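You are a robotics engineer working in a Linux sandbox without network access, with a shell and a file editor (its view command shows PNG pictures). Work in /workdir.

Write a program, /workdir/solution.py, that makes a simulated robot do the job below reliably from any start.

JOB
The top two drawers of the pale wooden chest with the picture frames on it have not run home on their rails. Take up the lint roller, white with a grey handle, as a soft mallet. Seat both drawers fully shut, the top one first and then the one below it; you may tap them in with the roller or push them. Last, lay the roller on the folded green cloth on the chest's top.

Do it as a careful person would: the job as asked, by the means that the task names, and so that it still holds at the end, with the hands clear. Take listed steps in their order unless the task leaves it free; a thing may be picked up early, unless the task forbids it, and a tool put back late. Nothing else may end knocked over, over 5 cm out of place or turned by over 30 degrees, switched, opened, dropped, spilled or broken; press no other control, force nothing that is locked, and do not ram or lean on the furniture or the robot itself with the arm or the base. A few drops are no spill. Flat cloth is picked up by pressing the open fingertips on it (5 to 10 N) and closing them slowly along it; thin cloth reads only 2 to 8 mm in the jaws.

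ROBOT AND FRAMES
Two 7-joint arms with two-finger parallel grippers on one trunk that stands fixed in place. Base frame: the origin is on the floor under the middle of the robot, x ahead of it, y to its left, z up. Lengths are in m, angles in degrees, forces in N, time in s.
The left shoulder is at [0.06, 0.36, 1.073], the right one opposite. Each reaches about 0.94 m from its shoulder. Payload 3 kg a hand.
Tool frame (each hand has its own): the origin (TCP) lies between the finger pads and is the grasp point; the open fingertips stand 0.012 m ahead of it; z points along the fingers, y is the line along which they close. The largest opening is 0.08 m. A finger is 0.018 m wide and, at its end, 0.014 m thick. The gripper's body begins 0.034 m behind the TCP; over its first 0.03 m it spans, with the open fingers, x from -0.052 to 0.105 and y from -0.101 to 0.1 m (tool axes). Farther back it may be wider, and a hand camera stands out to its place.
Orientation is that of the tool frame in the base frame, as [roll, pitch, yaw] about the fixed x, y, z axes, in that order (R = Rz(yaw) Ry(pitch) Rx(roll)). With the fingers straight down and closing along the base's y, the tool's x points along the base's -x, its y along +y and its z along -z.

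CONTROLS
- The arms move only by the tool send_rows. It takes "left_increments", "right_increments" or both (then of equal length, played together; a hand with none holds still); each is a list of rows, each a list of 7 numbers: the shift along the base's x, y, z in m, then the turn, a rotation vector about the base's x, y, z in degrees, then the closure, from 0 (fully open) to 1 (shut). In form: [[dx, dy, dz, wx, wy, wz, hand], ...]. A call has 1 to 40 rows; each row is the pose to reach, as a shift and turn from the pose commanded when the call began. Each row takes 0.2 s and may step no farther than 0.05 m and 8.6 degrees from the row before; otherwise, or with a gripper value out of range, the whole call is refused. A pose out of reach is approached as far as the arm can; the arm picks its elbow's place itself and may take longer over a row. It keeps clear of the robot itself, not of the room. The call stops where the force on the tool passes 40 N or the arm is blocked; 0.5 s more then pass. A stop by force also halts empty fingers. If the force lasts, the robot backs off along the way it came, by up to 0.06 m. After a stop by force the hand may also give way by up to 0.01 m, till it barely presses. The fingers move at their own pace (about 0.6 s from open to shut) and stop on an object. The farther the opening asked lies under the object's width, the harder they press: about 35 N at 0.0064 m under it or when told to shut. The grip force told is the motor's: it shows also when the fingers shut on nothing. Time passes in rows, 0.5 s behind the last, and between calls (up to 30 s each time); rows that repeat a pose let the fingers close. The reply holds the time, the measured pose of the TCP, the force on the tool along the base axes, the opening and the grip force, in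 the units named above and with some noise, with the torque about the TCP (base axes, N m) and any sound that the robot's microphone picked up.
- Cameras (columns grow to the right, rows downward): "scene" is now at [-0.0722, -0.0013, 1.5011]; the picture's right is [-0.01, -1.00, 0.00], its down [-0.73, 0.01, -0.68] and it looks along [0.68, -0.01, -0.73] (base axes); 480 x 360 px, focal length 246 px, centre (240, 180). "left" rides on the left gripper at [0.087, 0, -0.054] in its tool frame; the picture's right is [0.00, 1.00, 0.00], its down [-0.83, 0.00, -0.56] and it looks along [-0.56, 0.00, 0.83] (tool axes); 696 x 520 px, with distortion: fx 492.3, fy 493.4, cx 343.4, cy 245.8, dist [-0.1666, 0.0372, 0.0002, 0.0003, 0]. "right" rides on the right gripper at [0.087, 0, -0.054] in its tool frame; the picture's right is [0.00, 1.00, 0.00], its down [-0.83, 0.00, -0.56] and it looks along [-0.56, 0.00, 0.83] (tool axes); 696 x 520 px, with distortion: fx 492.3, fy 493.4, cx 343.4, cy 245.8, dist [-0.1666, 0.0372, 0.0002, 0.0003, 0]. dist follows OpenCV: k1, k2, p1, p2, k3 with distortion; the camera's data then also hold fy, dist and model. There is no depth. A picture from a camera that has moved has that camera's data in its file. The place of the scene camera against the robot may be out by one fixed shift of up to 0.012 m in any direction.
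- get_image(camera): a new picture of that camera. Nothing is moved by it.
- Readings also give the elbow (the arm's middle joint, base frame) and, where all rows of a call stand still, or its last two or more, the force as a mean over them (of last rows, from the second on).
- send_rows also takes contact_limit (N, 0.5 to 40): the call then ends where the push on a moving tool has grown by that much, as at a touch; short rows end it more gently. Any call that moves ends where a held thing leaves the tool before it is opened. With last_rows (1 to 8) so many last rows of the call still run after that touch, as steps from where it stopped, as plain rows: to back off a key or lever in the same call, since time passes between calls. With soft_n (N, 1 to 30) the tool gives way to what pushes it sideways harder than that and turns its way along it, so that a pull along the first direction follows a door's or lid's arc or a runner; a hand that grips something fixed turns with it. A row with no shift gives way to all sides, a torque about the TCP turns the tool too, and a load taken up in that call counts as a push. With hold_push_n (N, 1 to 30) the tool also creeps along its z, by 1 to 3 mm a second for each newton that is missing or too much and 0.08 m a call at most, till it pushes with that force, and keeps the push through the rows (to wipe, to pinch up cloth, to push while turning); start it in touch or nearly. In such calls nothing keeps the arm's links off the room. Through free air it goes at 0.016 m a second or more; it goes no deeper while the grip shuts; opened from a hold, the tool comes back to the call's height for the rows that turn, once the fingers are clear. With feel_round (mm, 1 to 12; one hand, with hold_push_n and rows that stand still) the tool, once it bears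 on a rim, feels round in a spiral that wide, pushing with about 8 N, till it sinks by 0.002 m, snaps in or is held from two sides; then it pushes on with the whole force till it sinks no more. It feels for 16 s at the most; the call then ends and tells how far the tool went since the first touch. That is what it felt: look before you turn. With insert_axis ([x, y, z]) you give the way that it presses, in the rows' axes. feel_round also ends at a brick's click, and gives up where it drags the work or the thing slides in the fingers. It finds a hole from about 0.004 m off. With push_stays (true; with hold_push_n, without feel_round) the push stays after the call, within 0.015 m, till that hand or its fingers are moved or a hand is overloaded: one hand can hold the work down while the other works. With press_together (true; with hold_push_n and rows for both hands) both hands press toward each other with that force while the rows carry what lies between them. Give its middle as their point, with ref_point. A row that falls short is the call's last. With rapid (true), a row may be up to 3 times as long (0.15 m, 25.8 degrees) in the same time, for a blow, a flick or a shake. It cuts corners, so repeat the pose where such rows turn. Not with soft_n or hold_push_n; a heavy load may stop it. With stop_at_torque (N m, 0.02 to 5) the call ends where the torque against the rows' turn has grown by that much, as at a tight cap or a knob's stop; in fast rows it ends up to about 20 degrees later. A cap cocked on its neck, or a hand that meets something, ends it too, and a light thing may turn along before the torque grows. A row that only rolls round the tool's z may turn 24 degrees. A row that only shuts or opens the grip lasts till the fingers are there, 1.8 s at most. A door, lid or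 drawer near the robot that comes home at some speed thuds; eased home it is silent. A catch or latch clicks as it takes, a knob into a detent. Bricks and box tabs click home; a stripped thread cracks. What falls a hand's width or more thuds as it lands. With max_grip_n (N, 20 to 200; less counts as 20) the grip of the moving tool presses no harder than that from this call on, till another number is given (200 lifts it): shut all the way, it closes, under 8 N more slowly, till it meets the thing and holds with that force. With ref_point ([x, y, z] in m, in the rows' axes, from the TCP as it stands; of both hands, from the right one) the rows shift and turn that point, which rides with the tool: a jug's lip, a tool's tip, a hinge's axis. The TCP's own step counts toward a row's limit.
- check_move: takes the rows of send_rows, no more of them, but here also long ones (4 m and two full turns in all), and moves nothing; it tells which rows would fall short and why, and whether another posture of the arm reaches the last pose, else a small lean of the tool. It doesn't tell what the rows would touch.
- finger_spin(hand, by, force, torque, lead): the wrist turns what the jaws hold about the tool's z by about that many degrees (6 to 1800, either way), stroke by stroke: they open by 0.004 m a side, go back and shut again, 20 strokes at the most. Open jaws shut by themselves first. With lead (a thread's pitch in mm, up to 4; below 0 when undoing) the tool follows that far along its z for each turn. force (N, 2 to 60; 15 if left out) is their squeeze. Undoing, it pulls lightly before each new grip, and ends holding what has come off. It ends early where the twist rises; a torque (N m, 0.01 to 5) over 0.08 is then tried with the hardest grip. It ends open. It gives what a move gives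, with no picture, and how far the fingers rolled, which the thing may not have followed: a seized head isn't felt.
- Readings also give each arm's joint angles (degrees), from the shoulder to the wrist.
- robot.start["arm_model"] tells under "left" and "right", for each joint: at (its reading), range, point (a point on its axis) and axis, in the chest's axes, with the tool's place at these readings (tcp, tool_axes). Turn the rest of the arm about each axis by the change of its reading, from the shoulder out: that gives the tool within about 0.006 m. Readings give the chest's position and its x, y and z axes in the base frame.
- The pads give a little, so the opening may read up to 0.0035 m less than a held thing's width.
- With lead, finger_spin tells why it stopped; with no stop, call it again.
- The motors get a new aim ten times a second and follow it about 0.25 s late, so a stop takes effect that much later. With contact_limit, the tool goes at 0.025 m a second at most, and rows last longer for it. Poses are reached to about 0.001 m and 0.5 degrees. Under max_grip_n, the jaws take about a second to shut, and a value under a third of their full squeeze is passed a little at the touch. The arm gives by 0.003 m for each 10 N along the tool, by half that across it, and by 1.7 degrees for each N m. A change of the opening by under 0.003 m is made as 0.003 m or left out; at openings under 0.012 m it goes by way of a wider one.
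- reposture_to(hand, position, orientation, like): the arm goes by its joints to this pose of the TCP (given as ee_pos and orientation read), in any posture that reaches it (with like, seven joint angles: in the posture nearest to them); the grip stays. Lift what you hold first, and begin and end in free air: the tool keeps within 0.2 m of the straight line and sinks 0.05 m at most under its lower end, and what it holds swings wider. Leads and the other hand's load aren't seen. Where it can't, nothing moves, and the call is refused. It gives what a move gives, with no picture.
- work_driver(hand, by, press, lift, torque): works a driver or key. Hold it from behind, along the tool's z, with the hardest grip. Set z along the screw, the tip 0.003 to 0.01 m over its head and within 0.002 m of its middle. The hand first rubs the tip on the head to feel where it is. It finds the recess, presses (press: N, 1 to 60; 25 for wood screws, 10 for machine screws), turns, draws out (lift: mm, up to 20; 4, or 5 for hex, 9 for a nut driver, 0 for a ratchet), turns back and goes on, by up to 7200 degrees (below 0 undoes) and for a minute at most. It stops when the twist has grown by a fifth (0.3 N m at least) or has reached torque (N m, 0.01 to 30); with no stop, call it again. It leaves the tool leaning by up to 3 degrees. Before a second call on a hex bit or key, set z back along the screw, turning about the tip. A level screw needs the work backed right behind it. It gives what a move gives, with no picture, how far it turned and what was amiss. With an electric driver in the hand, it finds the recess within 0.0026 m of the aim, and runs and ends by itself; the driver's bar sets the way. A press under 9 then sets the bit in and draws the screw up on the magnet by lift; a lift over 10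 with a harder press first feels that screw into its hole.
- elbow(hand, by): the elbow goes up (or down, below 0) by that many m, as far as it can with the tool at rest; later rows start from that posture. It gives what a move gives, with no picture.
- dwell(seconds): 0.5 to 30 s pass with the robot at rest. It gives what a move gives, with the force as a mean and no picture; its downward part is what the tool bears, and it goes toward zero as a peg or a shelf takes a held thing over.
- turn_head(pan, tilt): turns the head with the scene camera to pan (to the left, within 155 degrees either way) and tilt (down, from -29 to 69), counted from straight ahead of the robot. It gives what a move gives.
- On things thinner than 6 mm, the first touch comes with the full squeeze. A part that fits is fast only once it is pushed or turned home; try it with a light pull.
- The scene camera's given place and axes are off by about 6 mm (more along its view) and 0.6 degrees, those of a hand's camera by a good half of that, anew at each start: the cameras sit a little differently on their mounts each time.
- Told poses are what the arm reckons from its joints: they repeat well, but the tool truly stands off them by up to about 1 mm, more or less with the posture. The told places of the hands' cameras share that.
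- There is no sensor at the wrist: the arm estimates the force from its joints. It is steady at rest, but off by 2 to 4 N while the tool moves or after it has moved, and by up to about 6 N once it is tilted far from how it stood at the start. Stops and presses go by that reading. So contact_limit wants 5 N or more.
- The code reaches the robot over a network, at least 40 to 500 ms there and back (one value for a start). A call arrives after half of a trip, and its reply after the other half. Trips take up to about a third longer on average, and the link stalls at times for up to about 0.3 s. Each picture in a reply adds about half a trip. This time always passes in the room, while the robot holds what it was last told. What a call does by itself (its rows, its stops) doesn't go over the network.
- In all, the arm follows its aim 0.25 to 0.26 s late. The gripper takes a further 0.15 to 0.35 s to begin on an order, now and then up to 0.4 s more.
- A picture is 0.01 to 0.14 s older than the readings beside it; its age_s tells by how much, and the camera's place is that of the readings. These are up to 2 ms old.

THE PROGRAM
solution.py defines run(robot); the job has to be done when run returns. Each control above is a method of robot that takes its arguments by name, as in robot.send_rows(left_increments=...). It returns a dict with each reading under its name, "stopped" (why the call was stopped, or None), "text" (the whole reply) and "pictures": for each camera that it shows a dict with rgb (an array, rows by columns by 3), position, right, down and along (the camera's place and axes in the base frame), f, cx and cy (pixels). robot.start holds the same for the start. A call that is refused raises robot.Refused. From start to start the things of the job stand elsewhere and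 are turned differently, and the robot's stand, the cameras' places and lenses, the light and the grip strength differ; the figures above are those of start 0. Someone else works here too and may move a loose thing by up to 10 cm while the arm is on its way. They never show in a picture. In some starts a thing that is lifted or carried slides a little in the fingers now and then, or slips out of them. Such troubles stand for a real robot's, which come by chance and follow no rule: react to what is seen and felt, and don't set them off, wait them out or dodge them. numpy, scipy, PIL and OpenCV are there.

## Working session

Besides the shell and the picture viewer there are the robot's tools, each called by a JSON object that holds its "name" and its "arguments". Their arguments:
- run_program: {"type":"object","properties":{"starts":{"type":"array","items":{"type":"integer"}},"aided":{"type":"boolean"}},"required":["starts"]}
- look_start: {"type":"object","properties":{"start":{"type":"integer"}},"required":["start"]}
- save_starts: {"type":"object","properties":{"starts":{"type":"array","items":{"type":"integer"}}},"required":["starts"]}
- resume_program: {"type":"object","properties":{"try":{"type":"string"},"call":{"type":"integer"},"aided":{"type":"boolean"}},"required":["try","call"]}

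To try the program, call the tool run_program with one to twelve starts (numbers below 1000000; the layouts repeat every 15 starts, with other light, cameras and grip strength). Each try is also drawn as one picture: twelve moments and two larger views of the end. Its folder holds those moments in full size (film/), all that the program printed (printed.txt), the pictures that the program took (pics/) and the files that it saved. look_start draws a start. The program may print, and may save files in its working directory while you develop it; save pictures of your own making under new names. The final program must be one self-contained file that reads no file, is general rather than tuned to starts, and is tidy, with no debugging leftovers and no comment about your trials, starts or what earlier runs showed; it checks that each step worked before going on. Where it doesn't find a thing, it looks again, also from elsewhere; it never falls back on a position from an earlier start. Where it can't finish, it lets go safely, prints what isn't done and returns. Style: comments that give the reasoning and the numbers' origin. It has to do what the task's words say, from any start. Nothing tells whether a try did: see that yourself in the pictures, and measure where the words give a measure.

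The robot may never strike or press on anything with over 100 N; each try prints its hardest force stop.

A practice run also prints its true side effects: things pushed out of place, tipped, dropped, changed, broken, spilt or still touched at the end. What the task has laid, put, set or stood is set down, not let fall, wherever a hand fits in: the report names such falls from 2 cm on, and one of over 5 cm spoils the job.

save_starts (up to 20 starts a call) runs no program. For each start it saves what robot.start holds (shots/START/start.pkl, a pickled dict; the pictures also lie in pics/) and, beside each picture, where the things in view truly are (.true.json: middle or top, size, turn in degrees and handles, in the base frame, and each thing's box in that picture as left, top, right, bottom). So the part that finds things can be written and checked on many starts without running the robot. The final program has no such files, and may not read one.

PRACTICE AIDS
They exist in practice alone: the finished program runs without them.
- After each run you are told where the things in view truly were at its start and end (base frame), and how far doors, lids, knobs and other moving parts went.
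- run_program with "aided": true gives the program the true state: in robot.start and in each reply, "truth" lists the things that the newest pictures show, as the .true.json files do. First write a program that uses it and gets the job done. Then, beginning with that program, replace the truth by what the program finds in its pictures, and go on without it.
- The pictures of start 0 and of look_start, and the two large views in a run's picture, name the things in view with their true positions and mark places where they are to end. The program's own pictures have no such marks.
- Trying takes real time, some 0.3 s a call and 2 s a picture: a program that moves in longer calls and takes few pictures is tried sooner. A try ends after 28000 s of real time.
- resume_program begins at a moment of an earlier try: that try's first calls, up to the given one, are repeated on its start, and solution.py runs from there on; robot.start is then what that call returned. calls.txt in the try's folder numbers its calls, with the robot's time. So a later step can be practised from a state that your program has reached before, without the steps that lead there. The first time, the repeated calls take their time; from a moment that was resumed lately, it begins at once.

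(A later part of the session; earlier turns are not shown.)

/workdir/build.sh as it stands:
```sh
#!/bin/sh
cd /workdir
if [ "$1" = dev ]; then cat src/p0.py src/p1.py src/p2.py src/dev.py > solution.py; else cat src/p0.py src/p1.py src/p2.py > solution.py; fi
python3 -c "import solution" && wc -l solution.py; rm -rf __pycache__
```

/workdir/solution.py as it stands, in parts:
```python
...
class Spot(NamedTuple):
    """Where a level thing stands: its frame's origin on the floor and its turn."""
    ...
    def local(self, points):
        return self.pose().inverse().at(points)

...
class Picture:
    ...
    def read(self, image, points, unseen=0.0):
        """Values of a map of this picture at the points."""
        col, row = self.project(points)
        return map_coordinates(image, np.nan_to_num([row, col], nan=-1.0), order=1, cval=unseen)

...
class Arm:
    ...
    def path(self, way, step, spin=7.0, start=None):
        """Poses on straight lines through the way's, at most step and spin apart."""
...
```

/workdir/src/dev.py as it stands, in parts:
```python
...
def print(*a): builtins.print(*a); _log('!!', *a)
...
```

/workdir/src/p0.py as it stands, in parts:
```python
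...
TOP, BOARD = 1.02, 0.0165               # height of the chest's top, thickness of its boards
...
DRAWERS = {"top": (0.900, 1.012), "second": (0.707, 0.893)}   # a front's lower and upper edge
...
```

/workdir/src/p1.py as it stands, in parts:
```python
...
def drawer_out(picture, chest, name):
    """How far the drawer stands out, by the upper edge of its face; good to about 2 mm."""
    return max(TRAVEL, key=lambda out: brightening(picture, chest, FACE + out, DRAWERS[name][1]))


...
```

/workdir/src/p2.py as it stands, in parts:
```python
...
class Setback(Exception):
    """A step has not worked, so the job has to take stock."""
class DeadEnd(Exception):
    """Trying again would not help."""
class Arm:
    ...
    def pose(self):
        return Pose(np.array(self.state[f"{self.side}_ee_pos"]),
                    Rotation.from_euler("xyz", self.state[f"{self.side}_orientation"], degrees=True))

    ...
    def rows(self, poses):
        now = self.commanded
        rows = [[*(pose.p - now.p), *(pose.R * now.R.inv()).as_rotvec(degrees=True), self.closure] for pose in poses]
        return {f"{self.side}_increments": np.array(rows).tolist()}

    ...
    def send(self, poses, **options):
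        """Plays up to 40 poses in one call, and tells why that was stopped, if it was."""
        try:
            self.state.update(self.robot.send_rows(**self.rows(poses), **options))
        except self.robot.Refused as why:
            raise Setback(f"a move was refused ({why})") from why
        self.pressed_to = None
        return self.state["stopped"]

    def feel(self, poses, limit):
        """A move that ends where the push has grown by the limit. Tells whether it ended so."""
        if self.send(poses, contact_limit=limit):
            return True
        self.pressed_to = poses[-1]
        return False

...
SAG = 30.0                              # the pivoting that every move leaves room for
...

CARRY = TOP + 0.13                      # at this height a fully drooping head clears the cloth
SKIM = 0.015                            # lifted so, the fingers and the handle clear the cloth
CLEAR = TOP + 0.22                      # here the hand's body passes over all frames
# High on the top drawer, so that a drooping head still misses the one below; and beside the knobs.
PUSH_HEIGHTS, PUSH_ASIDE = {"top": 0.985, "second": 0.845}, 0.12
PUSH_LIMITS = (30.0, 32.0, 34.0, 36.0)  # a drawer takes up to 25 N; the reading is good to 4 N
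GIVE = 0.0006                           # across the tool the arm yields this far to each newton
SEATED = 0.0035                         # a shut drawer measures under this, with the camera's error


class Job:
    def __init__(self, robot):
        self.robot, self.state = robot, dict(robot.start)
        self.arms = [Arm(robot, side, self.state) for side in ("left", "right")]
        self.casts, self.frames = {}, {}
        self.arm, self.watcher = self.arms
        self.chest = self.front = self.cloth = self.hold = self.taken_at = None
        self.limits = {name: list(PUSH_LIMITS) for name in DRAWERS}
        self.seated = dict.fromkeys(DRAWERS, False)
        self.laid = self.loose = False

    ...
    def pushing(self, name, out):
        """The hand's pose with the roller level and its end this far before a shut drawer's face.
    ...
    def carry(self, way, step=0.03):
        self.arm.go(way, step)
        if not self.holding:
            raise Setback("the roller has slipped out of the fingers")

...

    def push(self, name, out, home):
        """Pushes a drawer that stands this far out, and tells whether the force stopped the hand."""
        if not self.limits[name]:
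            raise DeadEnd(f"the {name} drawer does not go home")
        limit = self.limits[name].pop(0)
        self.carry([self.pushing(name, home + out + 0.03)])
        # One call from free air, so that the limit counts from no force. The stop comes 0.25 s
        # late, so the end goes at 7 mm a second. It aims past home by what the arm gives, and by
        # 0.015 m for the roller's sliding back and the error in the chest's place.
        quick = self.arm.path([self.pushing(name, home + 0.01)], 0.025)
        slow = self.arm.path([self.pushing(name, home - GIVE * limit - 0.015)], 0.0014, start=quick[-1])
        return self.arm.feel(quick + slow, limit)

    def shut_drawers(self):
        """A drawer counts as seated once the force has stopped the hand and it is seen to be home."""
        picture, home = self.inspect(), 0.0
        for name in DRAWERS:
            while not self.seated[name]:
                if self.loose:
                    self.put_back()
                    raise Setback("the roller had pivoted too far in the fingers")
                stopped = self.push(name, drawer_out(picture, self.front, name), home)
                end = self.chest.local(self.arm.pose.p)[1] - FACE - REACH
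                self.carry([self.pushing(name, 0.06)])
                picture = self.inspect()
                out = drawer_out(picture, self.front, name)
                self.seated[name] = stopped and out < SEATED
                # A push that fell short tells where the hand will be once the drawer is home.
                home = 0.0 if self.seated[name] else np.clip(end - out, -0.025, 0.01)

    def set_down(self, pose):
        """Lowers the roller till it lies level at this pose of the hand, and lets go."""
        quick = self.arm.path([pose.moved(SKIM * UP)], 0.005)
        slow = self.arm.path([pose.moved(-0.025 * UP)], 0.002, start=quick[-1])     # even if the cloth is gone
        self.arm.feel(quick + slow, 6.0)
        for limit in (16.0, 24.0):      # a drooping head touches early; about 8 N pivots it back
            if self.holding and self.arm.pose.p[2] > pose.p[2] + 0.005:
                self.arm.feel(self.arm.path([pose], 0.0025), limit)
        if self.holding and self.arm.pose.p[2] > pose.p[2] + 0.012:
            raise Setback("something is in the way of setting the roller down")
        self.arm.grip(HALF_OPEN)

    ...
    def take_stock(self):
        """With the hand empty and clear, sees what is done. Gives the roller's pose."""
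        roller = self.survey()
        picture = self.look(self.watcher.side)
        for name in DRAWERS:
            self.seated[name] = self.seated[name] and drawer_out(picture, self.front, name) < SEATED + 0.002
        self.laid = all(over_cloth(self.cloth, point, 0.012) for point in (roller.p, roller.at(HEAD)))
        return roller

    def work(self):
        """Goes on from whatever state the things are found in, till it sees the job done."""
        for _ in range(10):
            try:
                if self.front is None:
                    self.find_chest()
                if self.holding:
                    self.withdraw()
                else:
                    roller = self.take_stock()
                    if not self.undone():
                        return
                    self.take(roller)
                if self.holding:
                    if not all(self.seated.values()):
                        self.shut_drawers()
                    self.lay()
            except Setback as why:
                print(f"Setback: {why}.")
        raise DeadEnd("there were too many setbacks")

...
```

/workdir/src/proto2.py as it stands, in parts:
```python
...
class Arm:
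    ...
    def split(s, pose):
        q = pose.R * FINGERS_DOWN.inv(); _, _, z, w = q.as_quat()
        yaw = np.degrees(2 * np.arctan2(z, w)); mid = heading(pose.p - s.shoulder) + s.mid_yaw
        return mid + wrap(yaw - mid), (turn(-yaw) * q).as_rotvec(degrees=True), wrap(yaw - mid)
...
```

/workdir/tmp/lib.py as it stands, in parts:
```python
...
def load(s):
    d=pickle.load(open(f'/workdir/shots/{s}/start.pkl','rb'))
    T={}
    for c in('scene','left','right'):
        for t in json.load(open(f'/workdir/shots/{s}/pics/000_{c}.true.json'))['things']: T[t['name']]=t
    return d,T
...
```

```bash
cd /workdir; cat src/dev.py; cat tmp/summ.py; ls runs; python3 tmp/summ.py 011; cat runs/011_start33/log.txt | head -80
```

```text
# ---- development logging (not part of the final program)
import pickle, builtins, time, traceback
def _log(*a): builtins.print(*a, file=open('log.txt', 'a'))
_pics = []
def _fmt(v):
    if isinstance(v, Pose): return f'P({np.round(v.p,3).tolist()},{v.yaw:.0f})'
    if isinstance(v, Spot): return f'S({v.x:.3f},{v.y:.3f},{v.yaw:.1f})'
    if isinstance(v, Hold): return str(tuple(v))
    if isinstance(v, (float, np.floating)): return f'{v:.4f}'
    if isinstance(v, dict): return '{' + ', '.join(f'{k}:{_fmt(x)}' for k, x in v.items()) + '}'
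    if isinstance(v, (list, tuple)): return '[' + ', '.join(map(_fmt, v[:4])) + ']'
    return str(v)[:100]
def _trace(owner, name, show=True):
    f = owner[name] if isinstance(owner, dict) else getattr(owner, name)
    def g(*a, **k):
        if not show: _log('>', name, *[x for x in a if isinstance(x, str)])
        t = time.process_time(); r = f(*a, **k)
        if show: _log('  ', name, *[x for x in a if isinstance(x, str)], '->', _fmt(r), f'{time.process_time()-t:.1f}s')
        return r
    if isinstance(owner, dict): owner[name] = g
    else: setattr(owner, name, g)
for _n in ('find_cloth', 'fit_chest', 'find_frames', 'fit_roller', 'fit_droop', 'drawer_out'): _trace(globals(), _n)
for _n in ('survey', 'take', 'inspect', 'push', 'put_back', 'lay', 'set_down', 'withdraw', 'turn_round'): _trace(Job, _n, False)
for _n in ('plan_grasp',): _trace(Job, _n)
_send, _look, _run, _layings = Arm.send, Job.look, run, Job.layings
def _s(self, poses, **o):
    r = _send(self, poses, **o); st = self.state; s = self.side
    _log(f"     {s[0]} t{st['time']} n{len(poses)} {o.get('contact_limit','')} p {st[s+'_ee_pos']} e {np.round((self.pose.p-poses[-1].p)*1000).astype(int).tolist()} F {st[s+'_force']} gap {self.gap} q7 {st[s+'_joint angles'][6]} rot {(self.pose.R*poses[-1].R.inv()).magnitude()*57.3:.0f} elb {np.round(st[s+'_elbow'],2).tolist()}", (r or '')[:60])
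    return r
def _l(self, cam):
    p = _look(self, cam); _pics.append((cam, p.data, {k: v for k, v in self.state.items() if k not in ('pictures', 'arm_model')})); _log('     pic', len(_pics) - 1, cam)
    for t in self.state.get('truth', []):
        if t['name'] == 'lint roller':
            h = self.arm.pose.inverse().at(np.array(t['centre'])); g = np.array(t['handles'][0]) - t['centre']
            _log('       TRUE roller', t['centre'], t['yaw'], 'pitch', round(np.degrees(np.arctan2(g[2], np.hypot(*g[:2]))), 1), 'in hand', np.round(h * 1000))
    return p
def _ly(self, hold):
    r = _layings(self, hold); _log('   layings', _fmt(list(hold)), len(r), r and f'{r[0][0]:.2f}'); return r
Arm.send, Job.look, Job.layings = _s, _l, _ly
def print(*a): builtins.print(*a); _log('!!', *a)
def run(robot):
    try: _run(robot)
    finally: pickle.dump(_pics, open('pics.pkl', 'wb'))
import sys,glob,re
for d in sorted(glob.glob(f'/workdir/runs/{sys.argv[1]}_start*'), key=lambda d:int(d.split('start')[-1])):
    L=open(d+'/log.txt').read().split('\n'); o=[]; rot=0; q7=-999
    for l in L:
        if m:=re.search(r' r t.* q7 (\S+) rot (\d+)',l):
            q7=max(q7,float(m[1]))
            if 'stopped' not in l: rot=max(rot,int(m[2]))
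        if m:=re.search(r'plan_grasp -> \[\((\d+), (-?\d+)\), (-?\d+)',l): o.append(f'G({m[1]},{m[2]},{m[3]})')
        elif m:=re.search(r'fit_roller.*\), (\S+)\]',l): o.append(f'r{float(m[1]):.2f}')
        elif m:=re.search(r'fit_droop -> \[(\S+), (\S+)\]',l): o.append(f'D{float(m[1]):.0f}/{float(m[2]):.2f}')
        elif m:=re.search(r'drawer_out (\w+) -> (\S+)',l):
            if float(m[2])<.03: o.append(f'{m[1][0]}{float(m[2])*1000:.0f}')
        elif m:=re.search(r'n\d+ (3\d)\.0 p.*gap (\S+)',l): o.append(f"P{m[1]}{'s'+re.search(r'row (\d+)',l)[1] if 'stopped' in l else '-'}/{float(m[2])*1000:.0f}")
        elif m:=re.search(r'n\d+ (6|16|24)\.0 p \[\S+ \S+ (\S+)\]',l): o.append(f"S{m[1]}{'s' if 'stopped' in l else '-'}{(float(m[2])-1.0665)*1000:+.0f}")
        elif '!! Setback' in l: o.append('!'+l[12:40].replace(' ','_'))
    print(d.split('start')[-1], f'rot{rot} q{q7:.0f}', ' '.join(o))
002_start0
003_start0
004_start13
004_start7
005_start16
005_start17
005_start18
005_start19
005_start20
005_start21
005_start23
005_start24
005_start25
005_start26
005_start27
005_start29
007_start0
007_start24
008_start0
008_start24
008_start7
009_start14
009_start17
009_start21
009_start6
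009_start7
009_start8
010_start13
010_start17
010_start19
010_start24
011_start31
011_start32
011_start33
011_start34
011_start35
011_start36
011_start37
011_start38
011_start40
011_start41
011_start42
011_start43
31 rot1 q105 r0.69 G(0,0,0) r0.23 !the_roller_is_not_where_it_w r0.67 G(0,0,0) r0.72 r0.45 D28/0.44 S6s-23 !the_roller_had_pivoted_too_f r0.69 G(0,0,0) r0.73 r0.44 D20/0.42 P30s14/24 D23/0.45 t0 P30s15/24 D24/0.45 s0 S6s+1 r0.73 t0 s1
32 rot1 q103 r0.79 G(0,0,0) r0.68 r0.70 D8/0.44 P30s21/23 D9/0.43 t1 P30s21/23 D10/0.44 s1 S6s+1 r0.74 t0 s1
33 rot1 q95 r0.75 G(0,0,0) r0.02 !the_roller_is_not_where_it_w r0.78 G(0,0,0) r0.64 r0.34 D1/0.45 P30s15/22 D1/0.43 t1 P30s20/21 D2/0.43 s3 S6s-2 r0.68 t1 s3
34 rot1 q113 r0.75 G(0,0,0) r0.82 r0.69 D16/0.35 P30s26/23 D20/0.37 t-1 P30s26/23 D19/0.38 s-3 S6s+3 r0.70 t-1 s-3
35 rot1 q101 r0.70 G(0,0,0) r0.70 r0.38 D3/0.32 P30s24/23 D3/0.31 t0 P30s24/23 D3/0.32 s-2 S6s-3 r0.60 t0 s-2
36 rot1 q101 r0.79 G(180,0,0) r0.83 r0.65 S6s-22 r0.81 G(0,0,0) r0.76 r0.67 D5/0.37 P30s17/24 D5/0.37 t0 P30s17/24 D6/0.36 s-1 S6s-7 r0.73 t0 s-2
37 rot1 q95 r0.82 G(180,0,0) r0.00 !the_roller_is_not_where_it_w r0.82 G(180,-10,0) r0.87 r0.57 S6s-16 r0.78 G(0,0,-16) r0.60 r0.40 D5/0.33 P30s25/23 D6/0.34 t0 P30s25/23 D6/0.35 s-2 S6s-12 r0.71 t0 s-2
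38 rot1 q102 r0.81 G(180,0,0) r0.85 r0.50 S6s-23 r0.80 G(0,0,0) r0.02 !the_roller_is_not_where_it_w r0.64 G(0,-10,0) r0.59 r0.41 D9/0.47 P30s9/18 D13/0.46 t-1 P30s9/18 D11/0.45 s2 S6s+5 r0.56 t0 s1
40 rot1 q93 r0.65 G(0,0,0) r0.66 r0.10 !the_roller_is_not_where_it_w r0.73 G(0,0,0) r0.50 r0.35 D-2/0.46 P30s19/18 D3/0.47 t0 P30s21/18 D1/0.48 s-1 S6s+10 S16-+8 S24-+8 r0.59 t0 s0
41 rot1 q97 r0.78 G(0,0,0) r0.75 r0.56 D1/0.39 P30s26/23 D-1/0.39 t0 P30s26/23 D5/0.39 s-1 S6s-1 r0.68 t0 s-1
42 rot1 q97 r0.78 G(0,0,0) r0.70 !the_hand_met_something_on_it r0.78 G(0,0,0) r0.78 r0.64 D-3/0.41 P30s21/24 D0/0.43 t0 P30s21/24 D-1/0.43 s0 S6s-2 r0.67 t-1 s0
43 rot1 q109 r0.76 G(0,0,0) r0.77 r0.44 D1/0.43 P30s21/23 D2/0.42 t-1 P30s21/23 D1/0.41 s-2 S6s+0 r0.72 t-1 s-2
   find_cloth -> S(0.780,-0.199,67.9) 0.6s
   fit_chest -> [212.4633, S(0.684,0.159,45.2)] 0.9s
   fit_chest -> [212.3813, S(0.684,0.159,45.2)] 0.9s
   fit_chest -> [95.2860, S(0.647,0.125,41.3)] 1.0s
   fit_chest -> [202.2456, S(0.692,0.166,45.3)] 1.3s
     l t9.6 n7  p [0.4215, 0.4905, 1.3552] e [1, 0, 0] F [0.9, 0.4, 0.2] gap 0.08 q7 -55.1 rot 0 elb [-0.05, 0.42, 1.37] 
     r t11.7 n4  p [0.5286, -0.1733, 1.3586] e [0, 0, 0] F [1.1, -0.2, 1.0] gap 0.08 q7 0.0 rot 0 elb [0.11, -0.34, 1.39] 
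     pic 0 left
     pic 1 right
   fit_chest -> [141.7995, S(0.716,0.175,45.1)] 0.6s
> survey
> withdraw
     r t15.4 n2  p [0.5603, -0.1582, 1.359] e [0, 0, 0] F [0.0, -0.4, -0.9] gap 0.08 q7 -0.1 rot 0 elb [0.15, -0.32, 1.38] 
     pic 2 right
     pic 3 left
     pic 4 scene
   find_cloth -> S(0.784,-0.202,69.0) 0.1s
   fit_roller -> [P([0.574, 0.002, 1.046],46), 0.7524] 0.1s
   find_frames -> {blue:S(0.738,0.077,267.4), pink:S(0.881,0.263,273.5), beige:S(0.946,0.018,266.6)} 1.2s
     pic 5 left
> take
   layings [0, 0] 296 1.43
   layings [0, 10] 304 1.47
   layings [0, -10] 257 2.38
   plan_grasp -> [(0, 0), 0, [P([0.476, -0.072, 1.24],-134), P([0.558, -0.015, 1.136],-134), P([0.558, -0.015, 1.046],-134)]] 2.9s
     r t25.3 n11  p [0.5577, -0.0151, 1.1355] e [0, 0, 0] F [1.1, -0.1, -0.9] gap 0.052 q7 -10.1 rot 0 elb [0.17, -0.29, 1.37] 
     pic 6 right
   fit_roller -> [P([0.576, 0.013, 1.046],43), 0.0240] 0.1s
!! Setback: the roller is not where it was seen.
> survey
> withdraw
     r t28.4 n9  p [0.4757, -0.0723, 1.2399] e [0, 0, 0] F [1.5, 2.1, 0.8] gap 0.052 q7 -11.8 rot 0 elb [0.08, -0.34, 1.4] 
     r t30.9 n6  p [0.5597, -0.1584, 1.3581] e [0, 0, 0] F [-0.1, -0.5, 1.3] gap 0.08 q7 0.2 rot 0 elb [0.15, -0.33, 1.39] 
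     pic 7 right
     pic 8 left
     pic 9 scene
   find_cloth -> S(0.787,-0.200,67.0) 0.1s
   fit_roller -> [P([0.616, -0.068, 1.046],67), 0.7825] 0.1s
   find_frames -> {blue:S(0.738,0.078,267.4), pink:S(0.881,0.263,273.8), beige:S(0.941,0.022,256.4)} 1.2s
     pic 10 left
> take
   layings [0, 0] 291 1.57
   layings [0, 10] 300 1.44
   layings [0, -10] 249 2.42
   plan_grasp -> [(0, 0), 0, [P([0.517, -0.134, 1.24],-113), P([0.606, -0.089, 1.136],-113), P([0.606, -0.089, 1.046],-113)]] 2.2s
     r t40.1 n12  p [0.6063, -0.0892, 1.1365] e [0, 0, 1] F [-1.0, -1.5, 2.7] gap 0.052 q7 -39.9 rot 0 elb [0.18, -0.3, 1.37] 
     pic 11 right
   fit_roller -> [P([0.617, -0.068, 1.046],67), 0.6372] 0.1s
     r t46.3 n24 8.0 p [0.6081, -0.089, 1.0444] e [0, 0, -1] F [0.8, -0.4, 1.9] gap 0.052 q7 -39.7 rot 0 elb [0.19, -0.3, 1.36] 
     pic 12 right
   fit_roller -> [P([0.616, -0.065, 1.046],67), 0.3396] 0.1s
     r t48.9 n6  p [0.6084, -0.0891, 1.0435] e [0, 0, -1] F [0.6, 0.6, 1.3] gap 0.022 q7 -39.7 rot 0 elb [0.19, -0.3, 1.36] 
     r t51.7 n10  p [0.6079, -0.0886, 1.1356] e [0, 0, 0] F [2.6, 1.0, 0.1] gap 0.022 q7 -39.8 rot 0 elb [0.18, -0.3, 1.37] 
> inspect
     r t55.1 n13  p [0.4051, 0.2021, 1.1502] e [0, -1, 0] F [1.5, -1.4, -2.5] gap 0.022 q7 15.4 rot 1 elb [0.17, -0.22, 1.35] 
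     r t57.1 n6  p [0.4053, 0.2028, 0.9846] e [0, 0, 0] F [2.1, -0.1, -0.5] gap 0.022 q7 17.6 rot 0 elb [0.19, -0.2, 1.33] 
     pic 13 left
   fit_droop -> [0.9155, 0.4508] 0.2s
   drawer_out top -> 0.0520 0.0s
> push top
     r t61.1 n12  p [0.4686, 0.2535, 0.985] e [0, 1, 0] F [0.8, -0.8, -0.2] gap 0.022 q7 95.4 rot 0 elb [0.2, -0.14, 1.27] 
     r t67.2 n34 30.0 p [0.5167, 0.2043, 0.9857] e [-33, 33, 1] F [2.5, -0.3, -2.2] gap 0.0216 q7 89.4 rot 1 elb [0.22, -0.16, 1.28] stopped in row 15 (right hand): the force on the tool change
     r t68.3 n2  p [0.4843, 0.2375, 0.9844] e [0, 0, -1] F [1.8, 0.1, -2.3] gap 0.0216 q7 94.3 rot 1 elb [0.21, -0.15, 1.27] 
> inspect
     r t71.7 n13  p [0.4056, 0.2019, 0.9854] e [1, -1, 0] F [2.5, 0.3, -1.2] gap 0.0216 q7 17.9 rot 0 elb [0.19, -0.2, 1.33] 
     pic 14 left
   fit_droop -> [1.0154, 0.4346] 0.2s
   drawer_out top -> 0.0010 0.0s
   drawer_out second -> 0.0540 0.0s
> push second
     r t75.6 n12  p [0.4665, 0.2551, 0.8442] e [0, 1, -1] F [0.3, -0.3, -0.8] gap 0.0216 q7 95.4 rot 1 elb [0.22, -0.11, 1.22] 
     r t82.7 n35 30.0 p [0.5195, 0.2009, 0.8456] e [-30, 30, 1] F [0.4, 0.1, -1.8] gap 0.0212 q7 88.9 rot 0 elb [0.24, -0.13, 1.23] stopped in row 20 (right hand): the force on the tool change
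     r t83.8 n2  p [0.4849, 0.236, 0.844] e [1, -1, -1] F [2.5, -0.4, -0.7] gap 0.0212 q7 93.5 rot 1 elb [0.22, -0.12, 1.22] 
> inspect
     r t87.2 n13  p [0.4046, 0.2038, 0.985] e [0, 1, 0] F [0.0, 0.3, -1.1] gap 0.0212 q7 18.5 rot 1 elb [0.19, -0.2, 1.33] 
     pic 15 left
   fit_droop -> [2.0199, 0.4316] 0.2s
   drawer_out second -> 0.0030 0.0s
> lay
> withdraw
```

```bash
cd /workdir; python3 -c "
import json
d=json.load(open([f for f in __import__('glob').glob('shots/3/pics/*scene*.true.json')][0]))
print(json.dumps(d)[:1800])"; cat runs/011_start38/log.txt | sed -n '/push top/,/lay/p' | cut -c1-200; ls runs/011_start38; cat runs/011_start38/printed.txt; sed -n 1,3p runs/011_start38/calls.txt | cut -c1-200
```

```text
{"time_s": 0.0, "things": [{"name": "lint roller", "centre": [0.576, 0.004, 1.046], "size": [0.217, 0.051, 0.051], "yaw": 45.0, "tilt": 0, "foot_top_z": [1.02, 1.071], "handles": [[0.536, -0.036, 1.046]], "box": [165, 161, 219, 192]}, {"name": "top chest drawer", "centre": [0.762, 0.089, 0.944], "handles": [[0.633, 0.218, 0.959]], "moves": "slides", "axis": [-0.71, 0.71, 0.0], "now": 0.05, "shut_open": [0.0, 0.36], "box": [89, 155, 212, 237]}, {"name": "fourth chest drawer", "centre": [0.758, 0.093, 0.784], "handles": [[0.626, 0.226, 0.805]], "moves": "slides", "axis": [-0.71, 0.71, 0.0], "now": 0.05, "shut_open": [0.0, 0.36], "box": [99, 179, 216, 269]}, {"name": "folded cleaning cloth", "centre": [0.785, -0.205, 1.03], "size": [0.161, 0.168, 0.02], "yaw": -24.0, "tilt": 0, "foot_top_z": [1.019, 1.041], "box": [215, 137, 257, 160]}, {"name": "photo frame", "centre": [0.778, 0.073, 1.109], "size": [0.135, 0.089, 0.178], "yaw": -93.0, "tilt": 0, "foot_top_z": [1.02, 1.198], "box": [146, 114, 190, 163]}, {"name": "photo frame", "centre": [0.912, 0.263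, 1.109], "size": [0.135, 0.089, 0.178], "yaw": -83.0, "tilt": 0, "foot_top_z": [1.02, 1.198], "box": [99, 104, 147, 152]}]}
> push top
     r t106.8 n13  p [0.5187, 0.1535, 0.9855] e [0, 0, 1] F [0.3, 0.1, -1.5] gap 0.0184 q7 97.7 rot 1 elb [0.22, -0.2, 1.31] 
     r t111.6 n34 30.0 p [0.5597, 0.1113, 0.986] e [-39, 40, 1] F [-1.3, 2.3, -0.8] gap 0.0184 q7 92.2 rot 1 elb [0.23, -0.21, 1.31] stopped in row 9 (right hand): the force on the tool changed
     r t112.7 n2  p [0.5339, 0.1365, 0.9832] e [0, -1, -2] F [1.3, 0.8, -3.2] gap 0.0184 q7 96.3 rot 0 elb [0.22, -0.2, 1.31] 
> inspect
     r t116.0 n13  p [0.455, 0.1036, 0.9852] e [0, 0, 0] F [-0.3, 1.3, -0.6] gap 0.0184 q7 10.8 rot 1 elb [0.19, -0.26, 1.35] 
     pic 20 left
   fit_droop -> [12.6564, 0.4552] 0.3s
   drawer_out top -> -0.0010 0.0s
   drawer_out second -> 0.0510 0.0s
> push second
     r t120.0 n13  p [0.5191, 0.1521, 0.8454] e [0, 0, 0] F [1.2, 1.5, -1.0] gap 0.0184 q7 101.8 rot 0 elb [0.23, -0.15, 1.26] 
     r t124.7 n34 30.0 p [0.5592, 0.1111, 0.8454] e [-40, 40, 0] F [-1.2, 4.0, -0.5] gap 0.0184 q7 96.9 rot 0 elb [0.25, -0.17, 1.26] stopped in row 9 (right hand): the force on the tool changed
     r t125.8 n2  p [0.5345, 0.1364, 0.8442] e [1, -1, -1] F [1.1, 0.9, -1.8] gap 0.0184 q7 100.7 rot 0 elb [0.24, -0.16, 1.26] 
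> inspect
     r t129.1 n13  p [0.4541, 0.1041, 0.9851] e [-1, 1, 0] F [0.0, 0.1, -1.8] gap 0.0184 q7 10.8 rot 0 elb [0.19, -0.25, 1.35] 
     pic 21 left
   fit_droop -> [11.4227, 0.4512] 0.2s
   drawer_out second -> 0.0020 0.0s
> lay
calls.txt
film
film.png
log.txt
pics
pics.pkl
printed.txt
solution.py
Setback: the roller is not where it was seen.
Both drawers are shut and the roller lies on the cloth.
1 6.3 s check_move
2 8.4 s send_rows
3 8.6 s check_move
```

```bash
cd /workdir; cat > tmp/elb.py <<'EOF'
import sys,glob,re,numpy as np
sys.path.insert(0,'/workdir')
import solution as S
for d in sorted(glob.glob(f'/workdir/runs/{sys.argv[1]}_start*'), key=lambda d:int(d.split('start')[-1])):
    L=open(d+'/log.txt').read()
    c=S.Spot(*map(float,re.findall(r'fit_chest -> \[\S+ S\((\S+),(\S+),(\S+)\)',L)[-1]))
    o=[]
    for m in re.finditer(r'n\d+ 3\d\.0 p (\[.*?\]).*elb (\[.*?\])',L):
        o.append((np.round(c.local(np.array(eval(m[1]))),2).tolist(),np.round(c.local(np.array(eval(m[2]))),2).tolist()))
    print(d.split('start')[-1], o[-1], np.round(c.local(np.array([.06,-.36,1.07])),2))
EOF
python3 tmp/elb.py 011; rm -rf __pycache__
```

```text
31 ([-0.12, 0.16, 0.85], [-0.57, 0.2, 1.19]) [-0.88  0.15  1.07]
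32 ([-0.12, 0.15, 0.85], [-0.51, 0.15, 1.29]) [-0.76  0.13  1.07]
33 ([-0.12, 0.16, 0.85], [-0.55, 0.12, 1.23]) [-0.84  0.09  1.07]
34 ([-0.12, 0.15, 0.85], [-0.55, 0.13, 1.24]) [-0.82  0.08  1.07]
35 ([-0.12, 0.15, 0.85], [-0.54, 0.1, 1.26]) [-0.81  0.09  1.07]
36 ([-0.12, 0.16, 0.85], [-0.57, 0.13, 1.2]) [-0.87  0.13  1.07]
37 ([-0.12, 0.15, 0.85], [-0.57, 0.16, 1.2]) [-0.87  0.13  1.07]
38 ([-0.12, 0.17, 0.85], [-0.54, 0.19, 1.26]) [-0.81  0.19  1.07]
40 ([-0.12, 0.15, 0.84], [-0.54, 0.17, 1.26]) [-0.81  0.19  1.07]
41 ([-0.12, 0.15, 0.84], [-0.52, 0.11, 1.28]) [-0.78  0.13  1.07]
42 ([-0.12, 0.15, 0.85], [-0.52, 0.13, 1.29]) [-0.77  0.12  1.07]
43 ([-0.12, 0.15, 0.85], [-0.44, 0.08, 1.36]) [-0.59  0.07  1.07]
```

```bash
cd /workdir; cp src/p2.py src/p2_v2.py; python3 - <<'EOF'
s=open('src/p2.py').read()
def rep(a,b):
    global s
    assert s.count(a)==1,(s.count(a),a)
    s=s.replace(a,b)
rep('''        try:
            self.state.update(self.robot.send_rows(**self.rows(poses), **options))
        except self.robot.Refused as why:
            raise Setback(f"a move was refused ({why})") from why
''','''        self.state.update(self.robot.send_rows(**self.rows(poses), **options))
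''')
rep('''CARRY = TOP + 0.13                      # at this height a fully drooping head clears the cloth
''','''CARRY = TOP + 0.13                      # here a head that droops by SAG is 0.02 m above the cloth
''')
rep('''# here the hand's body passes over all frames''','''# here the hand's body is higher than the tallest frame''')
rep('''PUSH_LIMITS = (30.0, 32.0, 34.0, 36.0)  # a drawer takes up to 25 N; the reading is good to 4 N
GIVE = 0.0006                           # across the tool the arm yields this far to each newton
SEATED = 0.0035                         # a shut drawer measures under this, with the camera's error
''','''# The pushes that a drawer may get: each one's force, and how far the drawer may seem to stand out
# after it. A drawer takes up to 25 N, the force reading is good to 4 N, and the robot halts at 40.
# Every further push that is stopped leaves less doubt that the rest is the camera's error.
PUSHES = ((30.0, 0.0025), (32.0, 0.0045), (34.0, 0.0055), (36.0, 0.0065))
AJAR = 0.008                            # more than any error of the camera
GIVE = 0.0006                           # across the tool the arm yields this far to each newton
''')
rep('''        self.limits = {name: list(PUSH_LIMITS) for name in DRAWERS}
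''','''        self.pushes_left = {name: list(PUSHES) for name in DRAWERS}
''')
rep('''    def push(self, name, out, home):
        """Pushes a drawer that stands this far out, and tells whether the force stopped the hand."""
        if not self.limits[name]:
            raise DeadEnd(f"the {name} drawer does not go home")
        limit = self.limits[name].pop(0)
        self.carry([self.pushing(name, home + out + 0.03)])
''','''    def push(self, name, out, home, limit):
        """Pushes a drawer that stands this far out, and tells whether the force stopped the hand."""
        self.carry([self.pushing(name, home + out + 0.04)])     # the roller may have slid forward
''')
rep('''                stopped = self.push(name, drawer_out(picture, self.front, name), home)
''','''                if not self.pushes_left[name]:
                    raise DeadEnd(f"the {name} drawer does not go home")
                limit, allowed = self.pushes_left[name].pop(0)
                stopped = self.push(name, drawer_out(picture, self.front, name), home, limit)
''')
rep('''stopped and out < SEATED''','''stopped and out < allowed''')
rep('''drawer_out(picture, self.front, name) < SEATED + 0.002''','''drawer_out(picture, self.front, name) < AJAR''')
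rep('''        for limit in (16.0, 24.0):      # a drooping head touches early; about 8 N pivots it back
            if self.holding and self.arm.pose.p[2] > pose.p[2] + 0.005:
                self.arm.feel(self.arm.path([pose], 0.0025), limit)
        if self.holding and self.arm.pose.p[2] > pose.p[2] + 0.012:
''','''        if self.holding and self.arm.pose.p[2] > pose.p[2] + 0.005:
            # A drooping head touches early, and about 8 N pivots it back.
            self.arm.feel(self.arm.path([pose], 0.0025), 20.0)
        if self.holding and self.arm.pose.p[2] > pose.p[2] + 0.012:     # the pads reach no farther
''')
rep('''            except Setback as why:
                print(f"Setback: {why}.")''','''            except (Setback, self.robot.Refused) as why:
                print(f"Setback: {why}.")''')
rep('''        except Setback as why:
            print(f"The hand could''','''        except (Setback, self.robot.Refused) as why:
            print(f"The hand could''')
open('src/p2.py','w').write(s)
EOF
sed -i 's/(6|16|24)/(6|16|20|24)/' tmp/summ.py; ./build.sh dev
```

```text
1044 solution.py
```

```bash
cd /workdir; sed -i 's/((30.0, 0.0025)/((30.0, 0.0035)/' src/p2.py; ./build.sh dev
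```

```text
1044 solution.py
```

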